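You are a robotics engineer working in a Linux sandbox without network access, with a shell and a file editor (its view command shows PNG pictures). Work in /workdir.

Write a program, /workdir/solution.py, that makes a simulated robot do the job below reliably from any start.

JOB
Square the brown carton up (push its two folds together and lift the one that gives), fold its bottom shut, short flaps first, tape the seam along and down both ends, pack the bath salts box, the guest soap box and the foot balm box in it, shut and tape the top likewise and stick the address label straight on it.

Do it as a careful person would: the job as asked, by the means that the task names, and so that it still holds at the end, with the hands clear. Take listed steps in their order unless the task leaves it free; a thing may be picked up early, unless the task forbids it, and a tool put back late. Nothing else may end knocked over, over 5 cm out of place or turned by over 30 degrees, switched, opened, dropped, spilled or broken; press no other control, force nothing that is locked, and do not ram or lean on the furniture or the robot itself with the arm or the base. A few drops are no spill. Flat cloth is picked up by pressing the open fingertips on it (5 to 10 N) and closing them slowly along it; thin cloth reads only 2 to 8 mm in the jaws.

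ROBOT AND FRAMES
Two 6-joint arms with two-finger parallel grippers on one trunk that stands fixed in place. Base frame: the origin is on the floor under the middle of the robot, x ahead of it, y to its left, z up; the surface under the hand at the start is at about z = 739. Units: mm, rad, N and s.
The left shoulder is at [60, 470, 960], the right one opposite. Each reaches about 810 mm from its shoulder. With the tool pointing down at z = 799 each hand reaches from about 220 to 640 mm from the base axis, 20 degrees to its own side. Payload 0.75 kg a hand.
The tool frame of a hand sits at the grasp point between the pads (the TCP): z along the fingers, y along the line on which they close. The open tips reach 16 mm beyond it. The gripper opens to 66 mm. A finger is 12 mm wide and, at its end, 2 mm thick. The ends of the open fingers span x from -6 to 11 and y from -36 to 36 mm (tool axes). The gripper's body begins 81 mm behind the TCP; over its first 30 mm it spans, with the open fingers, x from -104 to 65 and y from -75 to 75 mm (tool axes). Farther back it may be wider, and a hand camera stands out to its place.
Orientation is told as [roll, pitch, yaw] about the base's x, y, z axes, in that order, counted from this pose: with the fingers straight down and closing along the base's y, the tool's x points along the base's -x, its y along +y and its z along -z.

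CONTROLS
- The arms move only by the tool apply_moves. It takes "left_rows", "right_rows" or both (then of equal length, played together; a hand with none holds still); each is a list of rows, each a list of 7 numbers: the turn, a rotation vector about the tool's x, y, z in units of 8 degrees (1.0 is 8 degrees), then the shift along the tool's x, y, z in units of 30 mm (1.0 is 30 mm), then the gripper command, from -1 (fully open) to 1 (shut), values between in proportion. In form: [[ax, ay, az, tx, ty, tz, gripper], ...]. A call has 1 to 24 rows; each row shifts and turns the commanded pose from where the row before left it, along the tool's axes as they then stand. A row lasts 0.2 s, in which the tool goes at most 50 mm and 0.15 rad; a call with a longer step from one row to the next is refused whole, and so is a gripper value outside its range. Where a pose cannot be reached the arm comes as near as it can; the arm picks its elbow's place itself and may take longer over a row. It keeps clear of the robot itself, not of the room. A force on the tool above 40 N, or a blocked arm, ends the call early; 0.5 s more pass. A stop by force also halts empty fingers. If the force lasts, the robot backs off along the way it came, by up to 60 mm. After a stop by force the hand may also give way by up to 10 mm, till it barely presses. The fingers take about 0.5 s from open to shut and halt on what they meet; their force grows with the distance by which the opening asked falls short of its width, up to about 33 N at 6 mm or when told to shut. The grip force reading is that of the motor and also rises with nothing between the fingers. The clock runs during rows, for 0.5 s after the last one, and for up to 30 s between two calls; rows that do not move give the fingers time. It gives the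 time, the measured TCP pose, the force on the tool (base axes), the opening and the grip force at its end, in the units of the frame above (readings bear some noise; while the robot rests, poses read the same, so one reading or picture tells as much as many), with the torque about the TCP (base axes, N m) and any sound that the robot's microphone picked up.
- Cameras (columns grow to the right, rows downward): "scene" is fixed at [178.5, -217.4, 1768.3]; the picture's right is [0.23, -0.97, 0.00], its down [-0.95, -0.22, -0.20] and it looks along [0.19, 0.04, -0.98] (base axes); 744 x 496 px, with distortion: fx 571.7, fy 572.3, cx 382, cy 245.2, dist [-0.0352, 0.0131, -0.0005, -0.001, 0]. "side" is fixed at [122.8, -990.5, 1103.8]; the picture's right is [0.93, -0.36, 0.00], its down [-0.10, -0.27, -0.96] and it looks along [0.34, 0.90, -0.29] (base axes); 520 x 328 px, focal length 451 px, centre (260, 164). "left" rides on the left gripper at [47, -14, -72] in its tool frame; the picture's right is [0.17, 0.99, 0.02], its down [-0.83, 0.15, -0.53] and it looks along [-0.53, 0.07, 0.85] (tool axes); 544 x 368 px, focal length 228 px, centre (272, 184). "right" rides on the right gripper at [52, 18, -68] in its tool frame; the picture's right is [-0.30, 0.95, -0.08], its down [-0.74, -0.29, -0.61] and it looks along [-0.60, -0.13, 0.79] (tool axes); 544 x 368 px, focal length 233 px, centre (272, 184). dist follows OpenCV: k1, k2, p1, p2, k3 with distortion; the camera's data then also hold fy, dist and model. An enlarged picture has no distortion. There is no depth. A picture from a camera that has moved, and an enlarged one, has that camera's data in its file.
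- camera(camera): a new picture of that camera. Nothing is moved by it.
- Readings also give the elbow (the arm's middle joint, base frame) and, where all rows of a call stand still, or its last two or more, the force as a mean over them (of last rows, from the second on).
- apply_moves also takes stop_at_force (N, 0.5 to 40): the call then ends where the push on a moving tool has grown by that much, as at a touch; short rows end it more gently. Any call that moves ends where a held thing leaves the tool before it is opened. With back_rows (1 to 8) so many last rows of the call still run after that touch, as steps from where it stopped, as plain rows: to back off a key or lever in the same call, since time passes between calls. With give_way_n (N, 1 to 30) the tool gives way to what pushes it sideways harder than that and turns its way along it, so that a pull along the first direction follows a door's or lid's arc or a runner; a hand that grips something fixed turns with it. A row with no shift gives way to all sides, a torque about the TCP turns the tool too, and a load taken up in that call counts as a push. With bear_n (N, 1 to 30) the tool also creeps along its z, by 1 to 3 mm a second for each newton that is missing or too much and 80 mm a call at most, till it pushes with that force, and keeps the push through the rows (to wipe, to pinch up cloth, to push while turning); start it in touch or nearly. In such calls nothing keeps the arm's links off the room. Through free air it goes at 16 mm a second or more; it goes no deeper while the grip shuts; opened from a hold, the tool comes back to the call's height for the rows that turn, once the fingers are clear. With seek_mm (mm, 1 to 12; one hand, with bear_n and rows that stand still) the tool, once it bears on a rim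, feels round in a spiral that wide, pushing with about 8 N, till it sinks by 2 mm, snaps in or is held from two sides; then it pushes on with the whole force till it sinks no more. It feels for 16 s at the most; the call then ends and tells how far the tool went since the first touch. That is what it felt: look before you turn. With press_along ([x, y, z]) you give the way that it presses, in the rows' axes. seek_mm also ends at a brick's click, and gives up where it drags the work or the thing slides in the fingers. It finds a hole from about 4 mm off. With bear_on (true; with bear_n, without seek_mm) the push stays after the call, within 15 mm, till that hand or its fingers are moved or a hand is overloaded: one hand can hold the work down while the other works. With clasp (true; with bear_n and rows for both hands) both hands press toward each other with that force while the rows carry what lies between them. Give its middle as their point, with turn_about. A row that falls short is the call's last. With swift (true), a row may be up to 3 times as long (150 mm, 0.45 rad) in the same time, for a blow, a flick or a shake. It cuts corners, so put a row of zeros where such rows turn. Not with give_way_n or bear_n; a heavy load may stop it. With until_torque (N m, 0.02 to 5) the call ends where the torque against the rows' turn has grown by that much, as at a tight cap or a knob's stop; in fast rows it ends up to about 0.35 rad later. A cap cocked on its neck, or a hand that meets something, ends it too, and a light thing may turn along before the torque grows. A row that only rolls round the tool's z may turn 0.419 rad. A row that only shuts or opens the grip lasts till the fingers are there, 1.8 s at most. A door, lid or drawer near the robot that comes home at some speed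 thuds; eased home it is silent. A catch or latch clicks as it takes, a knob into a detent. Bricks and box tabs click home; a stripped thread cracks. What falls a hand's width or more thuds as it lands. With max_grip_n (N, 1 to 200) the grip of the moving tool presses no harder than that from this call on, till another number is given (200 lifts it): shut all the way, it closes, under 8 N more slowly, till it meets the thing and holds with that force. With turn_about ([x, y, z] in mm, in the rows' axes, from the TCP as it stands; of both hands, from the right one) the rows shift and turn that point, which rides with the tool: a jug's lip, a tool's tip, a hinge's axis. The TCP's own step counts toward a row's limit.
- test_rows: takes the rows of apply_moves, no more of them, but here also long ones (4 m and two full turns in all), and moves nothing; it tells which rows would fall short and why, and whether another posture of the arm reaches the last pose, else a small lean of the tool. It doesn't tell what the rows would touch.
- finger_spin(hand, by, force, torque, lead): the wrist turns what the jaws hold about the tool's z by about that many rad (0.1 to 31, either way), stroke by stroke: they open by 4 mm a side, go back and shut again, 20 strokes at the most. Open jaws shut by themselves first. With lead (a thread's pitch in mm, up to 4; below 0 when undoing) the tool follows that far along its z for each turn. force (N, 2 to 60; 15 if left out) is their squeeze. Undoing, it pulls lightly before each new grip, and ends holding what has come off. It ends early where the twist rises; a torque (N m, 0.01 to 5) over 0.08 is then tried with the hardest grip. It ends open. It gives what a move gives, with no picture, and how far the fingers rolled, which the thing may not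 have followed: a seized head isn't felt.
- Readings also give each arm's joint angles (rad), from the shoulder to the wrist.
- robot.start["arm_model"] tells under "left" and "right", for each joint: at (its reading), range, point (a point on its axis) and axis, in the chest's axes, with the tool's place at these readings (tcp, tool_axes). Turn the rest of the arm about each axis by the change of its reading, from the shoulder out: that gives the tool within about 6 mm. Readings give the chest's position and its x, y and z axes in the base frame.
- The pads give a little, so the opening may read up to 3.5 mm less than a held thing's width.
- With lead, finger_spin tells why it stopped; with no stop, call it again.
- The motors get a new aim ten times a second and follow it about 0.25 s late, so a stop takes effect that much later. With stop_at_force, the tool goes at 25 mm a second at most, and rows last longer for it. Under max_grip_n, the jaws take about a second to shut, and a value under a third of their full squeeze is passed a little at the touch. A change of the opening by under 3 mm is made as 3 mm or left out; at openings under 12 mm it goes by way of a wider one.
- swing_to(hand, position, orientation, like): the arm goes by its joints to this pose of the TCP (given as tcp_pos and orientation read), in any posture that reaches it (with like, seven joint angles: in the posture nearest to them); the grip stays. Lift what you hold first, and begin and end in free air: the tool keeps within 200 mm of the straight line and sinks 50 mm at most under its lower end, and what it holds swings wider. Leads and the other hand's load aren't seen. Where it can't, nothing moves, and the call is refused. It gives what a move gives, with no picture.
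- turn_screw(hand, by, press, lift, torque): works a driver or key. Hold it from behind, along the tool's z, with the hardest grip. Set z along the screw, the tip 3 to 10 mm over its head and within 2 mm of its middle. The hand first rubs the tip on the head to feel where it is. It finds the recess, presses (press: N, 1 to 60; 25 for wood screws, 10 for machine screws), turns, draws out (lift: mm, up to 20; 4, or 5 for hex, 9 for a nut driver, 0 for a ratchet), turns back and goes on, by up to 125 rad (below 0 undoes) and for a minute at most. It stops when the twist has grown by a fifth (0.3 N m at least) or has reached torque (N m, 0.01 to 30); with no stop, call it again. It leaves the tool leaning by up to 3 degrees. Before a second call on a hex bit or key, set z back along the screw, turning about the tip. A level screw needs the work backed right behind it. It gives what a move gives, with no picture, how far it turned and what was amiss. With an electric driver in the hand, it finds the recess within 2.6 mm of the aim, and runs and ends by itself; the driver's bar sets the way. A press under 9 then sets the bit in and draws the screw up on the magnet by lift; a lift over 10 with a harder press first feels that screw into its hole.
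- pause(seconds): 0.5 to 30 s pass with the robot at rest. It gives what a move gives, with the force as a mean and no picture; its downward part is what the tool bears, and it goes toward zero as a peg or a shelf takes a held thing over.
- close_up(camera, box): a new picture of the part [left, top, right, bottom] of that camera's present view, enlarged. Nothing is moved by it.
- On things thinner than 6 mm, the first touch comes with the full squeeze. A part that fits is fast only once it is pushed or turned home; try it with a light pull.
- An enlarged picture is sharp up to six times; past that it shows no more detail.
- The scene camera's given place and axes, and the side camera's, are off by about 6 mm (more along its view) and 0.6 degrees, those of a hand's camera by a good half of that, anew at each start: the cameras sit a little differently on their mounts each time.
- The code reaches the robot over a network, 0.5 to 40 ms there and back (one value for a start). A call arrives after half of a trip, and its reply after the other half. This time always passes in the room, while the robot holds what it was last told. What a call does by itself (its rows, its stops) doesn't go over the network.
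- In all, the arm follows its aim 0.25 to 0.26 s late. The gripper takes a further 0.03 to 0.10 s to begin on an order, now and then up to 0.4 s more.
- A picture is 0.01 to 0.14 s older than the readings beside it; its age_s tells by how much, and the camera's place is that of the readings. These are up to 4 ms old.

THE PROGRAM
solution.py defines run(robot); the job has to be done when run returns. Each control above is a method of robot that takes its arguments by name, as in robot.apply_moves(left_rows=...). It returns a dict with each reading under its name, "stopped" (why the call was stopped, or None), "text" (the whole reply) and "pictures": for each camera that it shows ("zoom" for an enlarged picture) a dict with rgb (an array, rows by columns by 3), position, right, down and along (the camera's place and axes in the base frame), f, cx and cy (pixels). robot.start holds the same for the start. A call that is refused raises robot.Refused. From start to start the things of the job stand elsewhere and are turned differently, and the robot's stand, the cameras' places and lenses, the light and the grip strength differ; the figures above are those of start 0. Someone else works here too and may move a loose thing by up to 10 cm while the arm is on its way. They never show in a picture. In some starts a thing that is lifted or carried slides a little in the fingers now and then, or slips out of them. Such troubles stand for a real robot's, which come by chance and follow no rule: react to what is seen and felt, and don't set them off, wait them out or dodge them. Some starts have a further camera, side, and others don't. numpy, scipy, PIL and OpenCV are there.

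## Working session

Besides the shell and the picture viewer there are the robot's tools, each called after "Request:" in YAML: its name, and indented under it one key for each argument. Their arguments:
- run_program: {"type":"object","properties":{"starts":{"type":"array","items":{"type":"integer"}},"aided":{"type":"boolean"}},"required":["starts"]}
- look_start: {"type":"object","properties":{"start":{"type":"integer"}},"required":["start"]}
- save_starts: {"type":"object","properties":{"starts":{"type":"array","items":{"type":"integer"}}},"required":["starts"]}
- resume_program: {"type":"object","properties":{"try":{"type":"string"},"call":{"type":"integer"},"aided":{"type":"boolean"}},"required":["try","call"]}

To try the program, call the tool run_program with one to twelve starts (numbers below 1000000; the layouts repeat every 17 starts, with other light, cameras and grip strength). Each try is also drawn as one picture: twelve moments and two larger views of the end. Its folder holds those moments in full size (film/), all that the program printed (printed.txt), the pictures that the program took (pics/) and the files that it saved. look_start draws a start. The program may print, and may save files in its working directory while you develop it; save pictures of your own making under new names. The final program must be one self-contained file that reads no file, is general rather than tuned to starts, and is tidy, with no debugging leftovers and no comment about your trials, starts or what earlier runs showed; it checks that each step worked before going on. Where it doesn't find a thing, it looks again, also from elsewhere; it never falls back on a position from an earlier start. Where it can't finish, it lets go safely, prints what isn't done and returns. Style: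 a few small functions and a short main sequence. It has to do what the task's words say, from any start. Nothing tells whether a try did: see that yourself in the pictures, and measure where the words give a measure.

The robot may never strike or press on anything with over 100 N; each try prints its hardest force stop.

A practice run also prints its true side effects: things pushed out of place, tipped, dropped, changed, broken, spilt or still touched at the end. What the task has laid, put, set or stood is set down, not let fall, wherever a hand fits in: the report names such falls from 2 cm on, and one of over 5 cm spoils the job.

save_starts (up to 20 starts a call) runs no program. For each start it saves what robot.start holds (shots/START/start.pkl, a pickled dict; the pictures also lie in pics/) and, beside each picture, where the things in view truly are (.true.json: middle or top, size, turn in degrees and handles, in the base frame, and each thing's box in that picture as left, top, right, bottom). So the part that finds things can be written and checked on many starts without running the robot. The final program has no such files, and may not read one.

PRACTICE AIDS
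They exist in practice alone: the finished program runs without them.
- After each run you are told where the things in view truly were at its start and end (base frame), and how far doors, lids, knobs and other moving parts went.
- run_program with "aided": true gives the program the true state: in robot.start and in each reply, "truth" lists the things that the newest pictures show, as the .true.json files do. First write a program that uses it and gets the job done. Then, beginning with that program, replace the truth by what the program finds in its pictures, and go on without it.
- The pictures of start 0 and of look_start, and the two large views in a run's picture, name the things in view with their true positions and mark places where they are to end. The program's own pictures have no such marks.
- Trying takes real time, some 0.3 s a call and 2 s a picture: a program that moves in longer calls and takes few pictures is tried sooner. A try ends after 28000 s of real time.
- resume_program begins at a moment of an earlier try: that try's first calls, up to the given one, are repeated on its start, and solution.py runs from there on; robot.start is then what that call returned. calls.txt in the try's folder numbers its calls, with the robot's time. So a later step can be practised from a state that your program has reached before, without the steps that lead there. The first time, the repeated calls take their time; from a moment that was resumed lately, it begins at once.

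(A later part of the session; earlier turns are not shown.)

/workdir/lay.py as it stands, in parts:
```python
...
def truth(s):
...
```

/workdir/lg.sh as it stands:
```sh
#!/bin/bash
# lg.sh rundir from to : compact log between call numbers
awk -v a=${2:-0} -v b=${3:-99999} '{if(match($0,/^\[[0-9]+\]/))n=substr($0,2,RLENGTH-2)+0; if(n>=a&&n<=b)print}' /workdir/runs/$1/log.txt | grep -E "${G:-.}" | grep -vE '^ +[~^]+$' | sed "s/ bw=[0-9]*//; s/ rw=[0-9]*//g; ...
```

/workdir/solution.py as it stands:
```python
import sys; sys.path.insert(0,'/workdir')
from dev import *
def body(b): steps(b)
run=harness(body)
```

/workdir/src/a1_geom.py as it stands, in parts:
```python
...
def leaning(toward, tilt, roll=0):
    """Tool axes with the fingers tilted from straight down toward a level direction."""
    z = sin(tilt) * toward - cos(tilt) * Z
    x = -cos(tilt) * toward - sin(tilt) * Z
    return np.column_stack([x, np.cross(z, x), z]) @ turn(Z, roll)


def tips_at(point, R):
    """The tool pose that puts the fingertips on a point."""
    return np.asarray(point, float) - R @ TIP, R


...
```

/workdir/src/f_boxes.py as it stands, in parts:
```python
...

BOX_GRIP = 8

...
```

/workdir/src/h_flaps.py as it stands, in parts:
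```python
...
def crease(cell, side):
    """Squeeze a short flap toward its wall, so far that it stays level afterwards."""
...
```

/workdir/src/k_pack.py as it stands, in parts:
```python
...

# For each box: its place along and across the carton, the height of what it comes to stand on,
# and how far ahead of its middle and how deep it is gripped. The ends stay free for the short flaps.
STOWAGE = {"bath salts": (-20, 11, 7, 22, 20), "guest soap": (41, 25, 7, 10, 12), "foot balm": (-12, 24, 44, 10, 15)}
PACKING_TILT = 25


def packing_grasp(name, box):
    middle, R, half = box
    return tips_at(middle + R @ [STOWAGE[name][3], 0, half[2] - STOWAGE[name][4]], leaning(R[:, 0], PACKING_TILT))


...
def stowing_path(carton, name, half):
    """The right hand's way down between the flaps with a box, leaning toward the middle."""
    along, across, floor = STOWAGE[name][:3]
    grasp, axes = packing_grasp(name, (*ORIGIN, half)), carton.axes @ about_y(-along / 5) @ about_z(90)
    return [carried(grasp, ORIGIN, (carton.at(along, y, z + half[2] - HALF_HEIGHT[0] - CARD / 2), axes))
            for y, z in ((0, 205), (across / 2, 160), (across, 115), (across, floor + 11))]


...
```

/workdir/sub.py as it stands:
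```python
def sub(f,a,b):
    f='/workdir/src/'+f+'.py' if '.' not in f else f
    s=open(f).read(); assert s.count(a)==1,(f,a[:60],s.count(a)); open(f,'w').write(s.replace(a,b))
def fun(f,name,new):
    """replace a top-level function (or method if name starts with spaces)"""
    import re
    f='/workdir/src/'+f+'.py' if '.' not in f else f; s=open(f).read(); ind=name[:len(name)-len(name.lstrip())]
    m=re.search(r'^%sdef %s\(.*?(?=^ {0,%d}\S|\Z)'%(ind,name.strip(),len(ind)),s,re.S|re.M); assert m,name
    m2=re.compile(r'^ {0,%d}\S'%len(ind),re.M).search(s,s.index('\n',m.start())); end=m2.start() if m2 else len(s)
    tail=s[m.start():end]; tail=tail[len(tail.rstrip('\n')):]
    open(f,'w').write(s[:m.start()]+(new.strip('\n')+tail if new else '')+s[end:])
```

```bash
cd /workdir && export OMP_NUM_THREADS=1; time python3 dry.py 2>&1 | cut -c1-220 | tail -40
```

```text
  File "/workdir/src/l_label.py", line 83, in stick_label
    lay = take_label(cell)
  File "/workdir/src/l_label.py", line 64, in take_label
    seen = refind_label(cell.eyes.around(cell.label[0], 120), cell.label)
  File "/workdir/src/c3_find.py", line 137, in refind_label
    mask, height = filled(view, pale(view), 5), label[0][2]
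                                ~~~~^^^^^^
  File "/workdir/src/c3_find.py", line 48, in pale
    blue = view.rgb[..., 2]
           ^^^^^^^^
AttributeError: 'FV' object has no attribute 'rgb'

15: t=778 calls=479  ; b.park(); b.say('== done',i,STEPS[i].__name__,np.r_[b.workplace.middle[:2],b.workplace.yaw] if i in(1,3) else '')
                                           ~~~~~~~~^^^
  File "/workdir/src/l_label.py", line 83, in stick_label
    lay = take_label(cell)
  File "/workdir/src/l_label.py", line 64, in take_label
    seen = refind_label(cell.eyes.around(cell.label[0], 120), cell.label)
  File "/workdir/src/c3_find.py", line 137, in refind_label
    mask, height = filled(view, pale(view), 5), label[0][2]
                                ~~~~^^^^^^
  File "/workdir/src/c3_find.py", line 48, in pale
    blue = view.rgb[..., 2]
           ^^^^^^^^
AttributeError: 'FV' object has no attribute 'rgb'

16: t=756 calls=468  ; b.park(); b.say('== done',i,STEPS[i].__name__,np.r_[b.workplace.middle[:2],b.workplace.yaw] if i in(1,3) else '')
                                           ~~~~~~~~^^^
  File "/workdir/src/l_label.py", line 83, in stick_label
    lay = take_label(cell)
  File "/workdir/src/l_label.py", line 64, in take_label
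    seen = refind_label(cell.eyes.around(cell.label[0], 120), cell.label)
  File "/workdir/src/c3_find.py", line 137, in refind_label
    mask, height = filled(view, pale(view), 5), label[0][2]
                                ~~~~^^^^^^
  File "/workdir/src/c3_find.py", line 48, in pale
    blue = view.rgb[..., 2]
           ^^^^^^^^
AttributeError: 'FV' object has no attribute 'rgb'

real	2m9.700s
user	4m5.687s
sys	0m0.556s
```

```bash
cd /workdir && cat dry.py; cat src/l_label.py
```

```text
"""dry run of solution.py on an ideal robot with blind (stubbed) vision. usage: dry.py  (resume state)  |  import: mock(cell)"""
import sys,os,re,pickle,inspect; sys.path.insert(0,'/workdir'); os.makedirs('/workdir/w/dry',exist_ok=True); os.chdir('/workdir/w/dry')
import dev
from dev import *
class FV:
    pose=(np.array([200,-200,1700.]),np.eye(3)); hiding=[]
    def mask(s,c): return 0
dev.fit=lambda sc,guess,*a,**k:(np.array(guess,float),np.ones(4))
_pin,_sl=dev.pin_ledge,dev.see_lying
dev.slip_under=lambda c,f:c.move(right=[fold_pose(f,0,o) for o in (28,0)])
dev.pin_ledge=lambda c,a:c.move([pin_pose(flat_frame(c,c.flat),a,0,h) for h in (45,4)])
dev.see_lying=lambda c,angles,f:_sl(c,[19] if len(angles)>1 else angles,f)
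dev.tape_shows=lambda *a:np.ones(3); dev.tape_shows.dbg=np.ones(1)
dev.patches=lambda *a:[]
dev.flap_angle=lambda v,c,s,e:e
dev.Eyes.look=dev.Eyes.around=lambda *a,**k:FV()
class Mock:
    Refused=ValueError
    def __init__(s,c):
        s.c=c; s.now=dict(c.now); s.aim=dict(c.sent); s.q={h:c.joints(h)-c.offsets[h] for h in HANDS}; s.bad={}; s.t=0; s.hold=2.5
        dev.find_box=lambda v,name,floor:(c.solids[name] or [c.carton])[0]; dev.refind_box=lambda v,n,b,f:b; dev.find_gun=lambda v,t:c.gun; dev.refind_gun=lambda v,g:g; dev.refind_gun.dbg=0,0; dev.find_label=lambda v,h:c.label if h<c.table+80 else (np.r_[label_spot(c.carton)[0][:2],h],c.carton.axes)
    def flag(s,kind,val):
        st=[f'{f.function}:{f.lineno}' for f in inspect.stack(0) if '/src/' in f.filename and 'b_arms' not in f.filename or f.function=='body'][:2]
        k=(kind,'<'.join(st)); s.bad[k]=min(s.bad.get(k,999),val)
    def apply_moves(s,**kw):
        for i in range(max(len(kw.get(h+'_rows',[])) for h in HANDS)):
            s.t+=.2
            for h in HANDS:
                if h+'_rows' not in kw: continue
                p,R=s.aim[h]; r=np.array(kw[h+'_rows'][i]); assert norm(r[:3])*8<=8.6 and norm(r[3:6])*30<=50
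                s.aim[h]=p,R=p+R@r[3:6]*30,R@turn(r[:3],8); q=nearest(h,(p,R),s.q[h])
                if q is None: s.flag(h+' far',598-norm(p-200*R[:,2]-SHOULDER[h]))
                else:
                    s.q[h]=q; room=min(*(q-LIMITS[:,0]),*(LIMITS[:,1]-q))
                    if room<0: s.flag(h+' j%d'%(1+np.argmin(np.minimum(q-LIMITS[:,0],LIMITS[:,1]-q))),room)
                if s.c.push[h].any(): p,R=nudged(h,(p,R),s.q[h],-force_lead(h,s.q[h],s.c.push[h])-friction_lead(h,s.q[h],s.c.rising[h],s.c.push[h][2]))
                q=np.radians(s.q[h]*([-1,1,1,-1,1,-1] if h=='left' else 1)); w=33*(1-r[6])
                fs=[f.function for f in inspect.stack(0)] if w<1 else []
                if w<1: w=50 if 'pick_box' in fs else 21 if 'pick_gun' in fs else s.now[h+'_grip_width'] if s.now[h+'_grip_width'] in(50,21) else 2.5
                s.now.update({h+'_tcp_pos':list(p),h+'_orientation':list(Rotation.from_matrix(R@DOWN).as_euler('xyz')),h+'_grip_width':w,h+'_joint angles':list(np.insert(q,2,0))})
                if i%2==0 and r[:6].any():
                    B=hand_blocks(h,(p,R),w); o=HANDS[h=='left']
                    g=gap(B,hand_blocks(o,s.aim[o],s.now[o+'_grip_width']))
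                    if g<int(os.environ.get('AA',4)): s.flag('arm-arm',g)
                    for k,b in [(k,b) for k,b in s.c.solids.items() if b and len(b[0])==3]:
                        g=gap(B[8:] if k in BOXES or k=='gun' else B,b)
                        if g<(16 if k=='trunk' else -21 if k=='carton' and h=='right' and p[1]<-60 else -9 if k=='feeder' and abs(R[2,1])>.7 else 3): s.flag(h+' '+k,g)
        return {**s.now,'t':s.t,'text':'t: heard: rip, snap','stopped':None}
    def pause(s,seconds): s.t+=seconds; return {**s.now,'t':s.t,'text':'t:','stopped':None}
    def swing_to(s,**k): return s.pause(0)
    def report(s): return '; '.join(f'{k[0]} {v:.0f} {k[1]}' for k,v in s.bad.items())
def go(b):
    n=b.n; b.robot=Mock(b); b.zoom=b.snap=b.save=lambda *a,**k:None; b.truth={}; err=''
    try: solution.body(b)
    except Failed as e:
        tb=e.__traceback__; fs=[]
        while tb: fs.append(tb); tb=tb.tb_next
        err='FAILED '+str(e)+' '+'<'.join(f'{f.tb_frame.f_code.co_name}:{f.tb_lineno}' for f in fs[:-4:-1]); L=fs[-1].tb_frame.f_locals
        if 'goals' in L:
            for h,p in as_paths(L['left'],L['right']).items():
                q=L['goals'][h][0]
                for i,x in enumerate(p):
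                    q=None if q is None else nearest(h,x,q)
                    if q is None or leeway(q)<0: err+=f' {h}[{i}] {None if q is None else q.round()} {stretch(h,x):.0f}'; break
    except Exception: err=traceback.format_exc()[-700:]
    if os.environ.get('ALL'): print(open('log.txt').read())
    return 't=%.0f calls=%d '%(b.robot.t,b.n-n)+b.robot.report()+' '+err
def layout(k):
    b=Dev.__new__(Dev); b.__dict__.update(pickle.load(open('/workdir/w/cells.pkl','rb'))[k].__dict__); b.eyes.arms=b; b.gun_home=b.gun
    b.n=1; b.log=open('log.txt','w'); return f'{k}: '+go(b)
if __name__=='__main__':
    import solution, multiprocessing
    m=re.search(r"harness\(body,\('(\w+)',(\d+)\)",open('/workdir/solution.py').read())
    if m and len(sys.argv)<2: print(go(Dev(None,(m[1],int(m[2])))))
    else:
        for r in multiprocessing.Pool(2).imap(layout,[int(a) for a in sys.argv[1:]] or range(17)): print(r)


# ---------------------------------------------------------------- the label

def label_grasp(label, askew, roll, back, up, dip):
    """One finger over and one under the label's free end, which bends up with them."""
    R = label[1] @ about_y(dip)
    return tips_at(label[0] + label[1] @ [-19 - back, 0, up] - 24 * R[:, 0], R @ leaning(heading(askew), 90, roll))


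def label_spot(carton):
    return carton.at(0, 24, HALF_HEIGHT[0] + CARD / 2), carton.axes


def label_paths(label, spot, askew, roll, dip):
    """The left hand's ways to draw the label off the feeder and to lay it down, far end first."""
    low = -24 * sin(dip)
    return ([label_grasp(label, askew, roll, *step, dip) for step in ((28, 60), (28, low), (1, low), (0, 0), (25, 25), (45, 110))],
            [label_grasp(spot, askew, roll, *step) for step in ((0, 110, 0), (-15, 65, 24), (-5, 25, 26), (0, 2, 28), (38, 20, 28), (60, 70, 28))])


def plan_label(cell):
    def margins(paths):
        for path in paths:
            yield 592 - max(stretch("left", pose) for pose in path)
            yield from cell.margins("left", path, cell.obstacles("feeder"), 36)
        yield gap(hand_blocks("left", paths[0][1], 36), TRUNK) - 10

    return best((label_paths(cell.label, label_spot(cell.carton), askew, roll, dip)
                 for dip in (20, 30) for askew in (-30, -38, -20, -46) for roll in (90, -90)), margins, 10, "handle the label")


def dab_pose(carton, *place):
    middle, axes = label_spot(carton)
    return tips_at(middle + axes @ place, axes @ leaning(heading(110), 24))


def draw_forward(cell, distance):
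    """Slide the shut carton toward the right shoulder under the fingertips."""
    path = [tips_at(cell.carton.at(0, -40 - y, HALF_HEIGHT[0] + z), cell.carton.axes @ leaning(Y, 0))
            for y, z in ((0, 50), (0, 0), (distance, 0), (distance, 50))]
    cell.reach(right=path, right_width=0, height=950)
    cell.move(right=path[1], speed=60)
    cell.bear("right", 7)
    cell.move(right=path[2], speed=50)
    cell.bear("right", 0)
    cell.move(right=path[3])
    cell.park()
    cell.carton = cell.carton._replace(middle=cell.carton.at(0, -distance, 0))


def take_label(cell):
    """Draw the label off the feeder and hold it over the carton. Gives the way down, for how it sits in the fingers."""
    for _ in range(8):
        cell.park()
        cell.see_label(cell.label[0], 200)
        carton = see_standing(cell)
        take, lay = plan_label(cell)
        room = gap(hand_blocks("left", take[1], 36), carton.blocks())
        if room < 8:
            draw_forward(cell, 25 - room)
            continue
        cell.reach(take, left_width=36, height=980)
        seen = refind_label(cell.eyes.around(cell.label[0], 120), cell.label)
        if seen is not None and norm(seen[0] - cell.label[0]) < 4:
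            cell.arrive(take[1])
            cell.track(take[2], speed=50)
            cell.grip["left"] = 1
            cell.move(take[3], speed=15, rest=4)
            cell.move(take[4:], speed=60)
            cell.reach(lay, height=980)
            cell.settle(lay[0])
            middle, axes = shifted(label_spot(carton), 103 * Z)
            seen = find_label(cell.eyes.around(middle, 110), middle[2])
            cell.say("label", seen and (axes.T @ (seen[0] - middle), rotvec(axes.T @ seen[1])[2]))  # DEV
            if seen is not None:
                return [carried(carried(lay[0], seen, (middle, axes)), lay[0], pose) for pose in lay]
    raise Failed("the label could not be taken")


def stick_label(cell):
    """Lay the label along the seam, hold it down while the fingers draw back from its glue, and press it on all over."""
    lay = take_label(cell)
    cell.arrive(lay[:2], speed=80)
    cell.track(lay[2:4], speed=50)
    hold = [dab_pose(cell.carton, 25, 0, z) for z in (60, 0)]
    dabs = [dab_pose(cell.carton, x, y, z) for x in (0, 40, -40) for y in (0, -24, 24) for z in (25, -5, -5, -5, 25)]
    cell.reach(right=hold + dabs, right_width=0, height=950)
    cell.move(right=hold, speed=60)
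    cell.bear("right", 6)
    cell.grip["left"] = 0.5
    cell.shift(7 * Z, rest=3)
    cell.move(lay[4:], speed=50)
    cell.park("left")
    cell.bear("right", 0)
    cell.move(right=hold[:1] + dabs, speed=70)
    cell.park()
    middle, axes = label_spot(see_standing(cell))
    seen = cell.seek("address label", lambda view: find_label(view, middle[2]), middle, 150)
    cell.say("label lies", axes.T @ (seen[0] - middle), rotvec(axes.T @ seen[1])[2])  # DEV
    if norm(seen[0] - middle) > 40 or norm(rotvec(axes.T @ seen[1])) > 8:
        raise Failed("the label does not lie straight on the carton")
```

```bash
cd /workdir && export OMP_NUM_THREADS=1; sed -i 's/^dev.patches=lambda \*a:\[\]/dev.patches=lambda *a:[]; dev.refind_label=lambda v,l:l/' dry.py; cat w/g3.py; cat w/g2.py; python3 w/g3.py 111 107 2>&1 | cut -c1-200 | tail -50
```

```text
"""g3.py runs : lateral roller error at key places of each taping"""
import sys; sys.path[:0]=['/workdir']
from dev import *
np.set_printoptions(precision=0)
for d in sorted(sum((glob.glob('/workdir/runs/%s_*'%a) for a in sys.argv[1:]),[])):
  L=open(d+'/log.txt').read(); r=Replay(d)
  for m in re.finditer(r'\[(\d+)\] felt',L):
    n0=int(m[1]); sh=re.search(r'shown (.*)',L[m.end():]); last=0; out=[]
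    for n in range(n0,n0+16):
        if n in r.pics or n not in r.hist: continue
        r.at(n); c=r.carton; T=tgun(r); C=tcarton(r); A=about_z(c.yaw+wrap(bearing(C[1])-c.yaw,180)); f=lambda h:(lambda G:c.axes.T@(G[0]+G[1]@ROLLER-c.middle))(carried(ORIGIN,r.gun_hold,h))
        if norm(r.aim['right'][0]-last)<.1: continue
        last=r.aim['right'][0]; cmd=f(r.aim['right'])
        out.append('%3.0f/%3.0f'%(f(r.pose('right'))[1],(A.T@(T[0]+T[1]@ROLLER-C[0]))[1])); mv=A.T@(C[0]-c.middle)
        if len(out)==1: mv0=mv
        if cmd[2]<20: break
    print(d[-11:].replace('_start',' '),n0,'top' if c.flaps[4] else 'bot',' '.join(out[:4]),'..%d'%len(out),out[-1],mv0[:2],(mv-mv0)[:2],'%.0f'%wrap(bearing(C[1])-c.yaw,180),sh and [round(float(x),1) for x in re.findall(r'\(([\d.]+)\)',sh[1])])
"""g2.py run a b : roller per call"""
import sys; sys.path[:0]=['/workdir']
from dev import *
np.set_printoptions(precision=0)
r=Replay(sys.argv[1]); last=0
for n in range(int(sys.argv[2]),int(sys.argv[3])+1):
    if n in r.pics or n not in r.hist: continue
    r.at(n); c=r.carton; T=tgun(r); C=tcarton(r); A=about_z(c.yaw+wrap(bearing(C[1])-c.yaw,180)); f=lambda h:(lambda G:c.axes.T@(G[0]+G[1]@ROLLER-c.middle))(carried(ORIGIN,r.gun_hold,h))
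    if norm(r.aim['right'][0]-last)<.1: continue
    last=r.aim['right'][0]; d=A.T@T[1][:,0]
    print(n,'cmd',f(r.aim['right']),'est',f(r.pose('right')),'true',A.T@(T[0]+T[1]@ROLLER-C[0]),'lean %.0f %.0f'%(bearing([-d[2],d[0]]),57*d[1]),'F',A.T@r.now['right_force'],'M',10*A.T@r.now['right_moment'],'s %.0f'%stretch('right',r.pose('right')),'C',A.T@(C[0]-c.middle))
107 18 233 bot   1/  2   5/  5  -0/  0  -0/ -0 ..5   1/  1 [ 0. -1.] [ 0. -2.] -0 [1.0, 1.0, 1.0]
107 22 215 bot   4/ -4   2/ -8  -1/-10  -2/-15 ..5   1/-15 [3. 2.] [-0. -0.] -0 [1.0, 0.3, 0.0]
107 22 282 bot   5/ -3   4/ -8  -0/-10   0/-13 ..7   2/-19 [3. 2.] [0. 0.] -0 [1.0, 1.0, 1.0]
107 25 234 bot   3/  1   1/ -5   0/ -8  -3/-11 ..5  -2/-11 [-1.  4.] [ 0. -0.] 0 [1.0, 1.0, 1.0]
107 26 263 bot   0/  4   1/  2  -2/ -1  -2/ -2 ..5  -2/ -0 [ 0. -5.] [ 0. -1.] 0 [1.0, 1.0, 1.0]
107 26 532 top   1/  1   1/  1  -3/  0  -2/ -2 ..5  -2/ -1 [-2. -6.] [-0.  0.] 0 [1.0, 1.0, 1.0]
107 29 230 bot   0/ -3   4/ -3   2/ -4  -0/-10 ..6   1/-18 [-2. -7.] [0. 0.] -0 [1.0, 1.0, 1.0]
107 29 506 top   2/ -1   4/-13  -3/-23  -2/-21 ..7  -1/-23 [-2. -5.] [3. 3.] -3 [0.9, 0.0, 1.0]
107 32 265 bot   1/ -2   3/ -3  -2/ -6  -2/-14 ..5  -1/ -9 [5. 3.] [-0. -2.] -1 [1.0, 1.0, 1.0]
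107 32 530 top   5/ -0   4/ -4  -2/ -3  -3/ -1 ..5  -3/ -0 [3. 3.] [-0.  0.] -1 [1.0, 1.0, 1.0]
107 33 282 bot  -1/ -2   2/ -2  -1/ -4  -2/ -7 ..5  -0/ -8 [-1. -6.] [ 0. -1.] -0 [1.0, 1.0, 1.0]
107 33 519 top   1/ -2   2/-11  -4/-22  -4/-21 ..7  -2/-14 [ 4. -2.] [3. 2.] -2 [1.0, 0.0, 1.0]
107 33 589 top   2/ -5   4/ -9  -3/-17  -3/-14 ..7  -1/-11 [ 2. -3.] [3. 1.] -1 [1.0, 1.0, 1.0]
111 17 309 bot  -1/  2   3/  5  -2/ -2  -3/ -4 ..6  -2/ -3 [2. 2.] [0. 0.] -0 [1.0, 1.0, 1.0]
111 17 627 top   0/ -4   4/-12  -2/-23  -3/-23 ..7  -2/-21 [9. 8.] [5. 4.] -2 [0.8, 0.0, 1.0]
111 19 298 bot   2/  1   3/  2  -1/  0  -2/ -3 ..5  -2/ -2 [3. 5.] [ 0. -0.] 1 [1.0, 1.0, 1.0]
111 19 622 top   3/  7   4/  8  -3/  6  -3/  6 ..7  -1/  9 [3. 5.] [0. 0.] 1 [0.2, 0.0, 0.0]
111 19 692 top   5/  2   5/  2  -3/  2  -3/  4 ..7  -1/  2 [3. 5.] [0. 0.] 1 [0.2, 0.0, 0.0]
111 19 793 top   4/  2   4/  5  -2/  4  -5/  3 ..7  -2/  5 [2. 5.] [0. 0.] 1 [0.2, 0.0, 0.0]
111 20 312 bot   4/  1   5/ -2   0/ -8  -0/ -9 ..5   1/-11 [-1.  4.] [ 1. -1.] 1 [1.0, 1.0, 1.0]
111 22 274 bot   1/ -1   2/ -4  -1/-10  -2/-11 ..6  -1/-11 [4. 4.] [0. 0.] -0 [1.0, 1.0, 1.0]
111 23 266 bot   1/ -4   4/ -6  -1/ -8  -2/-13 ..5  -0/-11 [ 3. -8.] [0. 0.] -1 [1.0, 1.0, 1.0]
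111 24 260 bot  -0/ -3   4/ -2  -2/ -7  -3/-11 ..5  -1/ -8 [-2. -0.] [0. 0.] 1 [1.0, 1.0, 1.0]
111 24 530 top   1/ -5   3/ -7  -3/-14  -5/-18 ..7  -3/-35 [-2. -0.] [0. 0.] 0 [1.0, 0.0, 1.0]
111 25 262 bot   2/  0   3/ -4  -1/-10  -2/-14 ..5  -2/-11 [1. 6.] [0. 0.] 0 [1.0, 1.0, 1.0]
111 27 274 bot   1/  1   3/  4  -1/ -1  -3/ -2 ..5  -1/ -1 [ 3. -1.] [ 0. -0.] 0 [1.0, 1.0, 1.0]
111 28 284 bot  -1/ -1   3/  5  -0/  2  -3/ -1 ..5  -1/  0 [ 6. -1.] [-0. -0.] -0 [1.0, 1.0, 1.0]
111 28 561 top   2/  2   5/  2  -0/  0  -3/ -4 ..5  -2/ -4 [ 5. -1.] [0. 0.] 0 [1.0, 1.0, 1.0]
111 30 247 bot  -1/ -3   2/ -5  -2/-11  -2/-12 ..7   0/-15 [ 3. -5.] [0. 0.] -0 [1.0, 1.0, 1.0]
111 30 551 top   9/ -2   5/ -7  -2/ -6  -2/ -2 ..7  -0/  1 [ 2. -4.] [0. 0.] -0 [1.0, 1.0, 1.0]
```

```bash
cd /workdir && export OMP_NUM_THREADS=1; cat w/k1.py; python3 w/k1.py 111 107 2>&1 | cut -c1-200 | tail -50; grep -n "^BOXES" -A4 src/c3_find.py; cat src/a2_solids.py | head -40
```

```text
"""k1.py runs : boxes at release"""
import sys; sys.path[:0]=['/workdir']
from dev import *
np.set_printoptions(precision=0)
for d in sorted(sum((glob.glob('/workdir/runs/%s*'%a) for a in sys.argv[1:]),[])):
  r=Replay(d); prev=None
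  for n in sorted(r.hist):
    r.at(n); c=r.carton
    if c is None or not c.flaps[4] or c.flaps[1]: continue
    g=r.grip['right']
    if prev==1 and g<1 and norm((r.tips('right')-c.middle)[:2])<90:
        name=[k for k in STOWAGE if r.solids[k]==[]][-1]; t=r.truth[name+' box']; C=tcarton(r); f=lambda p,o=c.middle:c.axes.T@(p-o)+45*Z
        s=[d[-11:].replace('_start',' '),n,name[-4:],'tips',f(r.tips('right')),'box',f(t['centre']),t.get('tilt'),'C',c.axes.T@(C[0]-c.middle)]
        r.at(min(p for p in r.pics if p>n)); t=r.truth[name+' box']; C=tcarton(r); print(*s,'end',f(t['centre'],C[0]),t.get('tilt'),np.array(t['size']))
    prev=g
107 18 317 alts tips [-15.  32.  30.] box [-15.   8.  29.] 4 C [-0. -0. -3.] end [-16.   9.  17.] 5 [103.  49.  37.]
107 18 355 soap tips [42. 33. 32.] box [42. 20. 25.] 8 C [-0. -0. -3.] end [48. 19. 14.] 0 [75. 49. 28.]
107 18 394 balm tips [-11.  34.  71.] box [-12.  25.  65.] 2 C [-0.  1. -3.] end [-9. 24. 52.] 5 [70. 37. 34.]
107 22 367 alts tips [-19.  59. 182.] box [-19.  56. 165.] 84 C [120.  21.  15.] end [-203.   15.   19.] 90 [111.  53.  40.]
107 25 345 alts tips [-21.  44.  49.] box [-21.  37.  52.] 77 C [ 2. -1. -1.] end [-23.  27.  51.] 89 [105.  50.  38.]
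107 26 341 alts tips [-19.  32.  31.] box [-21.   7.  34.] 4 C [-2. -5. -4.] end [-19.  13.  18.] 5 [104.  49.  38.]
107 26 398 soap tips [42. 34. 29.] box [40. 17. 22.] 8 C [-2. -5. -4.] end [46. 22. 15.] 0 [75. 49. 28.]
107 26 437 balm tips [-14.  34.  66.] box [-17.  18.  60.] 2 C [-2. -5. -4.] end [-13.  23.  53.] 5 [71. 38. 34.]
107 29 319 alts tips [-20.  34.  32.] box [-22.   7.  31.] 4 C [-3. -5. -2.] end [-20.  12.  17.] 5 [105.  50.  38.]
107 29 374 soap tips [40. 36. 31.] box [38. 19. 27.] 8 C [-3. -6. -2.] end [46. 24. 14.] 0 [76. 50. 29.]
107 29 412 balm tips [-12.  35.  71.] box [-14.  19.  67.] 2 C [-3. -5. -2.] end [-9. 24. 53.] 5 [71. 38. 34.]
107 32 343 alts tips [-21.  35.  31.] box [-18.  16.  36.] 4 C [3. 3. 1.] end [-20.  15.  19.] 5 [110.  52.  40.]
107 32 405 soap tips [44. 35. 32.] box [47. 26. 30.] 8 C [3. 3. 1.] end [47. 24. 15.] 0 [80. 52. 30.]
107 32 437 balm tips [-13.  34.  69.] box [-9. 27. 70.] 3 C [3. 2. 1.] end [-9. 25. 56.] 5 [75. 40. 36.]
107 33 361 alts tips [-18.  33.  29.] box [-22.   8.  31.] 4 C [-2. -6. -1.] end [-19.  15.  18.] 5 [104.  49.  38.]
107 33 395 soap tips [40. 38. 31.] box [37. 24. 27.] 8 C [-2. -6. -1.] end [44. 29. 14.] 0 [75. 49. 28.]
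107 33 427 balm tips [-13.  34.  68.] box [-17.  22.  66.] 4 C [-2. -6. -1.] end [-14.  29.  53.] 5 [71. 38. 34.]
111 17 407 alts tips [-20.  34.  30.] box [-20.  12.  30.] 4 C [ 0.  2. -3.] end [-21.  10.  17.] 5 [102.  48.  37.]
111 17 452 soap tips [40. 38. 31.] box [39. 27. 28.] 8 C [ 0.  2. -3.] end [40. 26. 14.] 0 [74. 48. 28.]
111 17 505 balm tips [-12.  35.  68.] box [-13.  26.  64.] 2 C [ 1.  2. -3.] end [-13.  24.  52.] 6 [69. 37. 33.]
111 19 402 alts tips [-21.  32.  35.] box [-17.  16.  38.] 4 C [ 2.  5. -1.] end [-19.  11.  20.] 5 [116.  55.  42.]
111 19 437 soap tips [45. 38. 33.] box [49. 33. 30.] 8 C [ 2.  5. -1.] end [51. 28. 16.] 0 [84. 55. 32.]
111 19 479 balm tips [-13.  34.  70.] box [-9. 32. 67.] 3 C [ 2.  5. -1.] end [-10.  27.  59.] 5 [79. 42. 38.]
111 22 360 alts tips [-21.  43.  51.] box [-17.  38.  60.] 77 C [4. 4. 3.] end [-21.  20.  54.] 90 [111.  53.  40.]
111 23 378 alts tips [-20.  33.  31.] box [-16.   6.  33.] 4 C [ 5. -7. -2.] end [-20.  14.  18.] 5 [106.  50.  39.]
111 24 343 alts tips [-21.  33.  32.] box [-23.  11.  37.] 4 C [-1. -1. -1.] end [-21.  12.  18.] 5 [105.  50.  38.]
111 24 379 soap tips [40. 36. 32.] box [37. 21. 30.] 8 C [-1. -1. -1.] end [44. 23. 15.] 0 [76. 50. 29.]
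111 24 415 balm tips [-14.  36.  68.] box [-17.  19.  66.] 3 C [-1. -1. -1.] end [-13.  20.  54.] 5 [71. 38. 34.]
111 27 353 alts tips [-20.  42.  42.] box [-17.  35.  57.] 68 C [1. 0. 2.] end [-18.  36.  55.] 67 [107.  50.  39.]
111 27 398 soap tips [48. 40. 44.] box [50. 25. 45.] 9 C [-2. 13.  2.] end [ 62. -25. -13.] 29 [78. 50. 29.]
111 28 365 alts tips [-20.  32.  29.] box [-15.  12.  35.] 4 C [ 5. -1.  0.] end [-20.  14.  18.] 5 [109.  51.  39.]
111 28 400 soap tips [42. 35. 31.] box [48. 24. 29.] 8 C [ 5. -1.  0.] end [47. 25. 14.] 0 [79. 51. 30.]
111 28 446 balm tips [-13.  34.  69.] box [-8. 22. 65.] 2 C [ 5. -1.  0.] end [-11.  23.  55.] 5 [74. 39. 36.]
111 30 361 alts tips [-20.  33.  34.] box [-18.   7.  35.] 4 C [ 2. -3.  0.] end [-21.  11.  18.] 5 [109.  51.  40.]
111 30 402 soap tips [40. 37. 34.] box [41. 23. 31.] 8 C [ 2. -3.  0.] end [44. 26. 14.] 0 [79. 51. 30.]
111 30 437 balm tips [-11.  35.  67.] box [-10.  22.  71.] 3 C [ 2. -4.  0.] end [-10.  25.  55.] 5 [74. 40. 36.]
33:BOXES = {"guest soap": ((66, 26, 0.25, 1, 0.25), (80, 52, 30)),
34-         "bath salts": ((268, 35, 0.22, 1, 0.1), (110, 52, 40)),
35-         "foot balm": ((181, 22, 0.32, 1, 0.2), (75, 40, 36))}
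36-RED, AMBER, WHITE, GREEN = (0, 17, 0.5, 1, 0.12), (35, 16, 0.6, 1, 0.12), (0, 180, 0, 0.2, 0), (150, 35, 0.09, 0.36, 0.2)
37-

# ---------------------------------------------------------------- solids, as lists of blocks

def block(origin, R, low, high):
    low, high = np.asarray(low, float), np.asarray(high, float)
    return origin + R @ (low + high) / 2, R, np.abs(high - low) / 2


def finger_blocks(pose, width):
    slices = (4, 16, 8, 5), (-14, 4, 14, 11), (-34, -14, 21, 18), (-75, -34, 29, 22)
    return [block(*pose, [-x, s * width / 2, low], [x, s * (width / 2 + y), high])
            for low, high, x, y in slices for s in (1, -1)]


def body_blocks(hand, pose):
    """The gripper's body with its cameras, the wrist and the forearm."""
    parts = (([-30, -75, -100], [30, 75, -77]), ([-112, -26, -138], [15, 26, -95]),
             ([15, -28, -90], [68, 28, -64]), ([-36, -36, -225], [36, 36, -125]))
    blocks = [block(*pose, *part) for part in parts]
    for q in postures(hand, pose)[:1]:
        blocks.append(block(pose[0] - 200 * pose[1][:, 2], about_z(q[0]) @ about_y(q[1] + q[2]),
                            [-30, -30, -300], [30, 30, 20]))
    return blocks


def gaps(some, others):
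    """How far each block is at least from each of the others; below 0 they overlap."""
    ca, Ra, ha = (np.array(v)[:, None] for v in zip(*some))
    cb, Rb, hb = (np.array(v)[None] for v in zip(*others))
    A, B = np.broadcast_arrays(Ra.swapaxes(-1, -2), Rb.swapaxes(-1, -2))
    across = np.cross(A[:, :, :, None], B[:, :, None]).reshape(*A.shape[:2], 9, 3) + 1e-9
    axes = np.concatenate([A, B, across / np.linalg.norm(across, axis=-1, keepdims=True)], axis=2)
    spans = sum((np.abs(axes @ R) * h[:, :, None]).sum(-1) for R, h in ((Ra, ha), (Rb, hb)))
    return (np.abs((axes * (ca - cb)[:, :, None]).sum(-1)) - spans).max(-1)


def hand_blocks(hand, pose, width=66):
    return finger_blocks(pose, width) + body_blocks(hand, pose)
```

```bash
cd /workdir && python3 - <<E
from lay import truth
for s in range(17):
    T=truth(s)
    print(s,[ (k[:5],T[k]['size']) for k in T if 'box' in k and ('soap' in k or 'salts' in k)])
E
G='.' W=200 ./lg.sh 111_start19 500 625 | head -50
```

```text
0 [('bath ', [102.0, 48.0, 37.0]), ('guest', [74.0, 48.0, 28.0])]
1 [('bath ', [103.0, 49.0, 37.0]), ('guest', [75.0, 49.0, 28.0])]
2 [('bath ', [116.0, 55.0, 42.0]), ('guest', [84.0, 55.0, 32.0])]
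3 [('bath ', [116.0, 55.0, 42.0]), ('guest', [85.0, 55.0, 32.0])]
4 [('bath ', [119.0, 56.0, 43.0]), ('guest', [86.0, 56.0, 32.0])]
5 [('bath ', [111.0, 53.0, 40.0]), ('guest', [81.0, 53.0, 30.0])]
6 [('bath ', [106.0, 50.0, 39.0]), ('guest', [77.0, 50.0, 29.0])]
7 [('bath ', [105.0, 50.0, 38.0]), ('guest', [76.0, 50.0, 29.0])]
8 [('bath ', [105.0, 50.0, 38.0]), ('guest', [76.0, 50.0, 29.0])]
9 [('bath ', [104.0, 49.0, 38.0]), ('guest', [75.0, 49.0, 28.0])]
10 [('bath ', [107.0, 50.0, 39.0]), ('guest', [78.0, 50.0, 29.0])]
11 [('bath ', [109.0, 51.0, 39.0]), ('guest', [79.0, 51.0, 30.0])]
12 [('bath ', [105.0, 50.0, 38.0]), ('guest', [76.0, 50.0, 29.0])]
13 [('bath ', [109.0, 51.0, 40.0]), ('guest', [79.0, 51.0, 30.0])]
14 [('bath ', [105.0, 49.0, 38.0]), ('guest', [76.0, 49.0, 29.0])]
15 [('bath ', [110.0, 52.0, 40.0]), ('guest', [80.0, 52.0, 30.0])]
16 [('bath ', [104.0, 49.0, 38.0]), ('guest', [75.0, 49.0, 28.0])]
[508] seen 1 [394 -179 -55 92 0 27 0 23] [97] [399 -178 785]
[514] [-1 38 -20] [1 45 -11] ltf=126 rtf=107
[517] seen 1 [394 -179 -55 92 0 62 0 71] [97] [399 -178 785]
[524] 20 [0 12 -29] ltf=149 rtf=63 | [464 -136 785 -54 90]
[528] seen 1 [397 -184 -54 92 0 62 0 95] [97] [403 -183 785]
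[536] 25 [-1 9 -29] rtf=142 | [464 -139 785 -54 90]
[540] seen 1 [398 -187 -54 92 0 86 0 95] [94] [404 -187 785]
[541] seen 1 [398 -188 -54 92 0 86 0 96] [96] [404 -187 785]
[548] near [-12 -11 11] btf=2 ftf=10 rtf=85 | [507 -105 785 -54 90]
[552] seen 1 [420 -171 -48 91 77 87 0 96] [76] [425 -170 785] | [481 -117 785 -48 90]
[555] STOP ['stopped in row 4 (right hand): the force on the tool passed its limit at 40 N (the readings are from after the stop); the commanded pose is now the measured one']
[555] MISHAP shut_and_tape dev.Mishap: an arm was stopped on its way ['shut_and_tape' 'fold_long_flaps' 'keep_in_place' 'carry' 'arrive']
[564] seen 1 [420 -171 -48 91 77 85 0 96] [79] [425 -170 785]
[568] STOP ['right hand out of reach approached as far as the arm can: row 1 (row 1: joint 2 at its end (1 is at the shoulder); short by 10 mm and 017 rad)']
[569] STOP ['right hand out of reach approached as far as the arm can: row 3 (row 3: joint 2 at its end (1 is at the shoulder); short by 8 mm and 017 rad)' 'stopped in row 3 (right hand): the force on
[574] STOP ["left hand out of reach approached as far as the arm can: row 11 (row 11: the arm can't take that pose from this posture; short by 18 mm and 052 rad)"]
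[578] seen 1 [395 -184 -52 91 79 85 0 97] [78] [401 -183 785] | [460 -134 785 -52 90]
[588] bent 49 [23 24 52] btf=2 ftf=22 rtf=84 | [454 -136 786 -50 90]
[590] far [16 49 5] | [456 -140 785 -51 90]
[594] seen 1 [391 -191 -52 91 81 91 52 72] [75] [397 -190 785]
[600] seen 2 [391 -190 -52 92 90 90 90 90] [66] [397 -190 785]
[600] held [-0 -2 -0]
[603] gun (array([-0 -3 0]) np.float64(-03168111986386223)) [89]
[613] hold [-52 -18 -14] [-0 -45 -0] [57]
[622] felt [41 3 -0]
```

```bash
cd /workdir
python3 - <<E
from sub import *
sub('k_pack','''# For each box: its place along and across the carton, the height of what it comes to stand on,
# and how far ahead of its middle and how deep it is gripped. The ends stay free for the short flaps.
STOWAGE = {"bath salts": (-20, 11, 7, 22, 20), "guest soap": (41, 25, 7, 10, 12), "foot balm": (-12, 24, 44, 10, 15)}
PACKING_TILT = 25
''','''# For each box: where its bottom is let go (along, across, up), and how it is gripped (ahead of its middle, deep, tilt).
# The bath salts lie on the other two, so that the ends stay free for the short flaps to swing in.
STOWAGE = {"guest soap": ((-30, 25, 17), (10, 12, 25)),
           "foot balm": ((29, 24, 15), (10, 15, 25)),
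           "bath salts": ((4, 6, 48), (15, 20, 15))}
''')
fun('k_pack','packing_grasp','''def packing_grasp(name, box):
    (middle, R, half), (ahead, deep, tilt) = box, STOWAGE[name][1]
    return tips_at(middle + R @ [ahead, 0, half[2] - deep], leaning(R[:, 0], tilt))
''')
sub('k_pack','along, across, floor = STOWAGE[name][:3]','along, across, up = STOWAGE[name][0]')
sub('k_pack','(across, floor + 11)','(across, up)')
sub('f_boxes','BOX_GRIP = 8','BOX_GRIP = 12')
E
grep -h "seen" runs/111_*/log.txt | sed 's/  */ /g' | python3 -c "
import sys,re,collections
D=collections.defaultdict(list)
for l in sys.stdin:
    m=re.search(r'seen (\d) \[(.*?)\] \[(.*?)\]',l); x=[float(v) for v in m[2].split()]
    D[tuple(0 if a<8 else 1 if a<40 else 2 if a<78 else 3 for a in x[4:])].append(round(float(m[3])))
for k,v in sorted(D.items()): print(k,len(v),sorted(v)[:14],max(v))
"
```

```text
Traceback (most recent call last):
  File "<string>", line 5, in <module>
    m=re.search(r'seen (\d) \[(.*?)\] \[(.*?)\]',l); x=[float(v) for v in m[2].split()]
                                                                          ~^^^
TypeError: 'NoneType' object is not subscriptable
```

```bash
cd /workdir && grep -h "] seen" runs/111_*/log.txt | sed 's/  */ /g' | python3 -c "
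import sys,re,collections
D=collections.defaultdict(list)
for l in sys.stdin:
    m=re.search(r'seen (\d) \[(.*?)\] \[(.*?)\]',l)
    if not m: continue
    x=[float(v) for v in m[2].split()]
    D[tuple(0 if a<8 else 1 if a<40 else 2 if a<78 else 3 for a in x[4:])].append(round(float(m[3])))
for k,v in sorted(D.items()): print(k,len(v),sorted(v)[:14],max(v))
"
```

```text
(0, 0, 0, 0) 61 [0, 9, 14, 51, 64, 72, 74, 75, 77, 78, 79, 80, 80, 80] 96
(0, 0, 0, 1) 17 [73, 74, 78, 79, 79, 80, 81, 84, 84, 86, 90, 92, 92, 93] 96
(0, 1, 0, 1) 17 [73, 75, 76, 79, 79, 80, 81, 82, 85, 87, 88, 89, 90, 93] 97
(0, 2, 0, 1) 1 [93] 93
(0, 2, 0, 2) 17 [79, 80, 80, 81, 82, 87, 88, 88, 89, 90, 90, 92, 94, 94] 97
(0, 2, 0, 3) 16 [78, 79, 81, 82, 83, 86, 86, 87, 88, 89, 90, 90, 92, 95] 98
(0, 3, 0, 2) 1 [96] 96
(0, 3, 0, 3) 36 [75, 75, 77, 78, 79, 80, 81, 81, 83, 85, 86, 86, 87, 87] 99
(1, 3, 2, 3) 15 [78, 78, 78, 78, 79, 80, 82, 83, 84, 84, 84, 84, 84, 84] 85
(2, 3, 0, 2) 2 [82, 94] 94
(2, 3, 0, 3) 18 [76, 79, 81, 83, 85, 85, 86, 89, 90, 91, 91, 92, 92, 93] 97
(2, 3, 1, 3) 10 [84, 87, 89, 89, 91, 92, 93, 93, 93, 94] 94
(2, 3, 2, 2) 4 [73, 76, 78, 88] 88
(2, 3, 2, 3) 13 [75, 75, 80, 84, 87, 88, 89, 91, 91, 95, 96, 98, 98] 98
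(3, 3, 0, 3) 1 [79] 79
(3, 3, 2, 2) 2 [74, 76] 76
(3, 3, 3, 3) 54 [64, 64, 65, 65, 66, 67, 67, 69, 71, 74, 75, 76, 76, 76] 98
```

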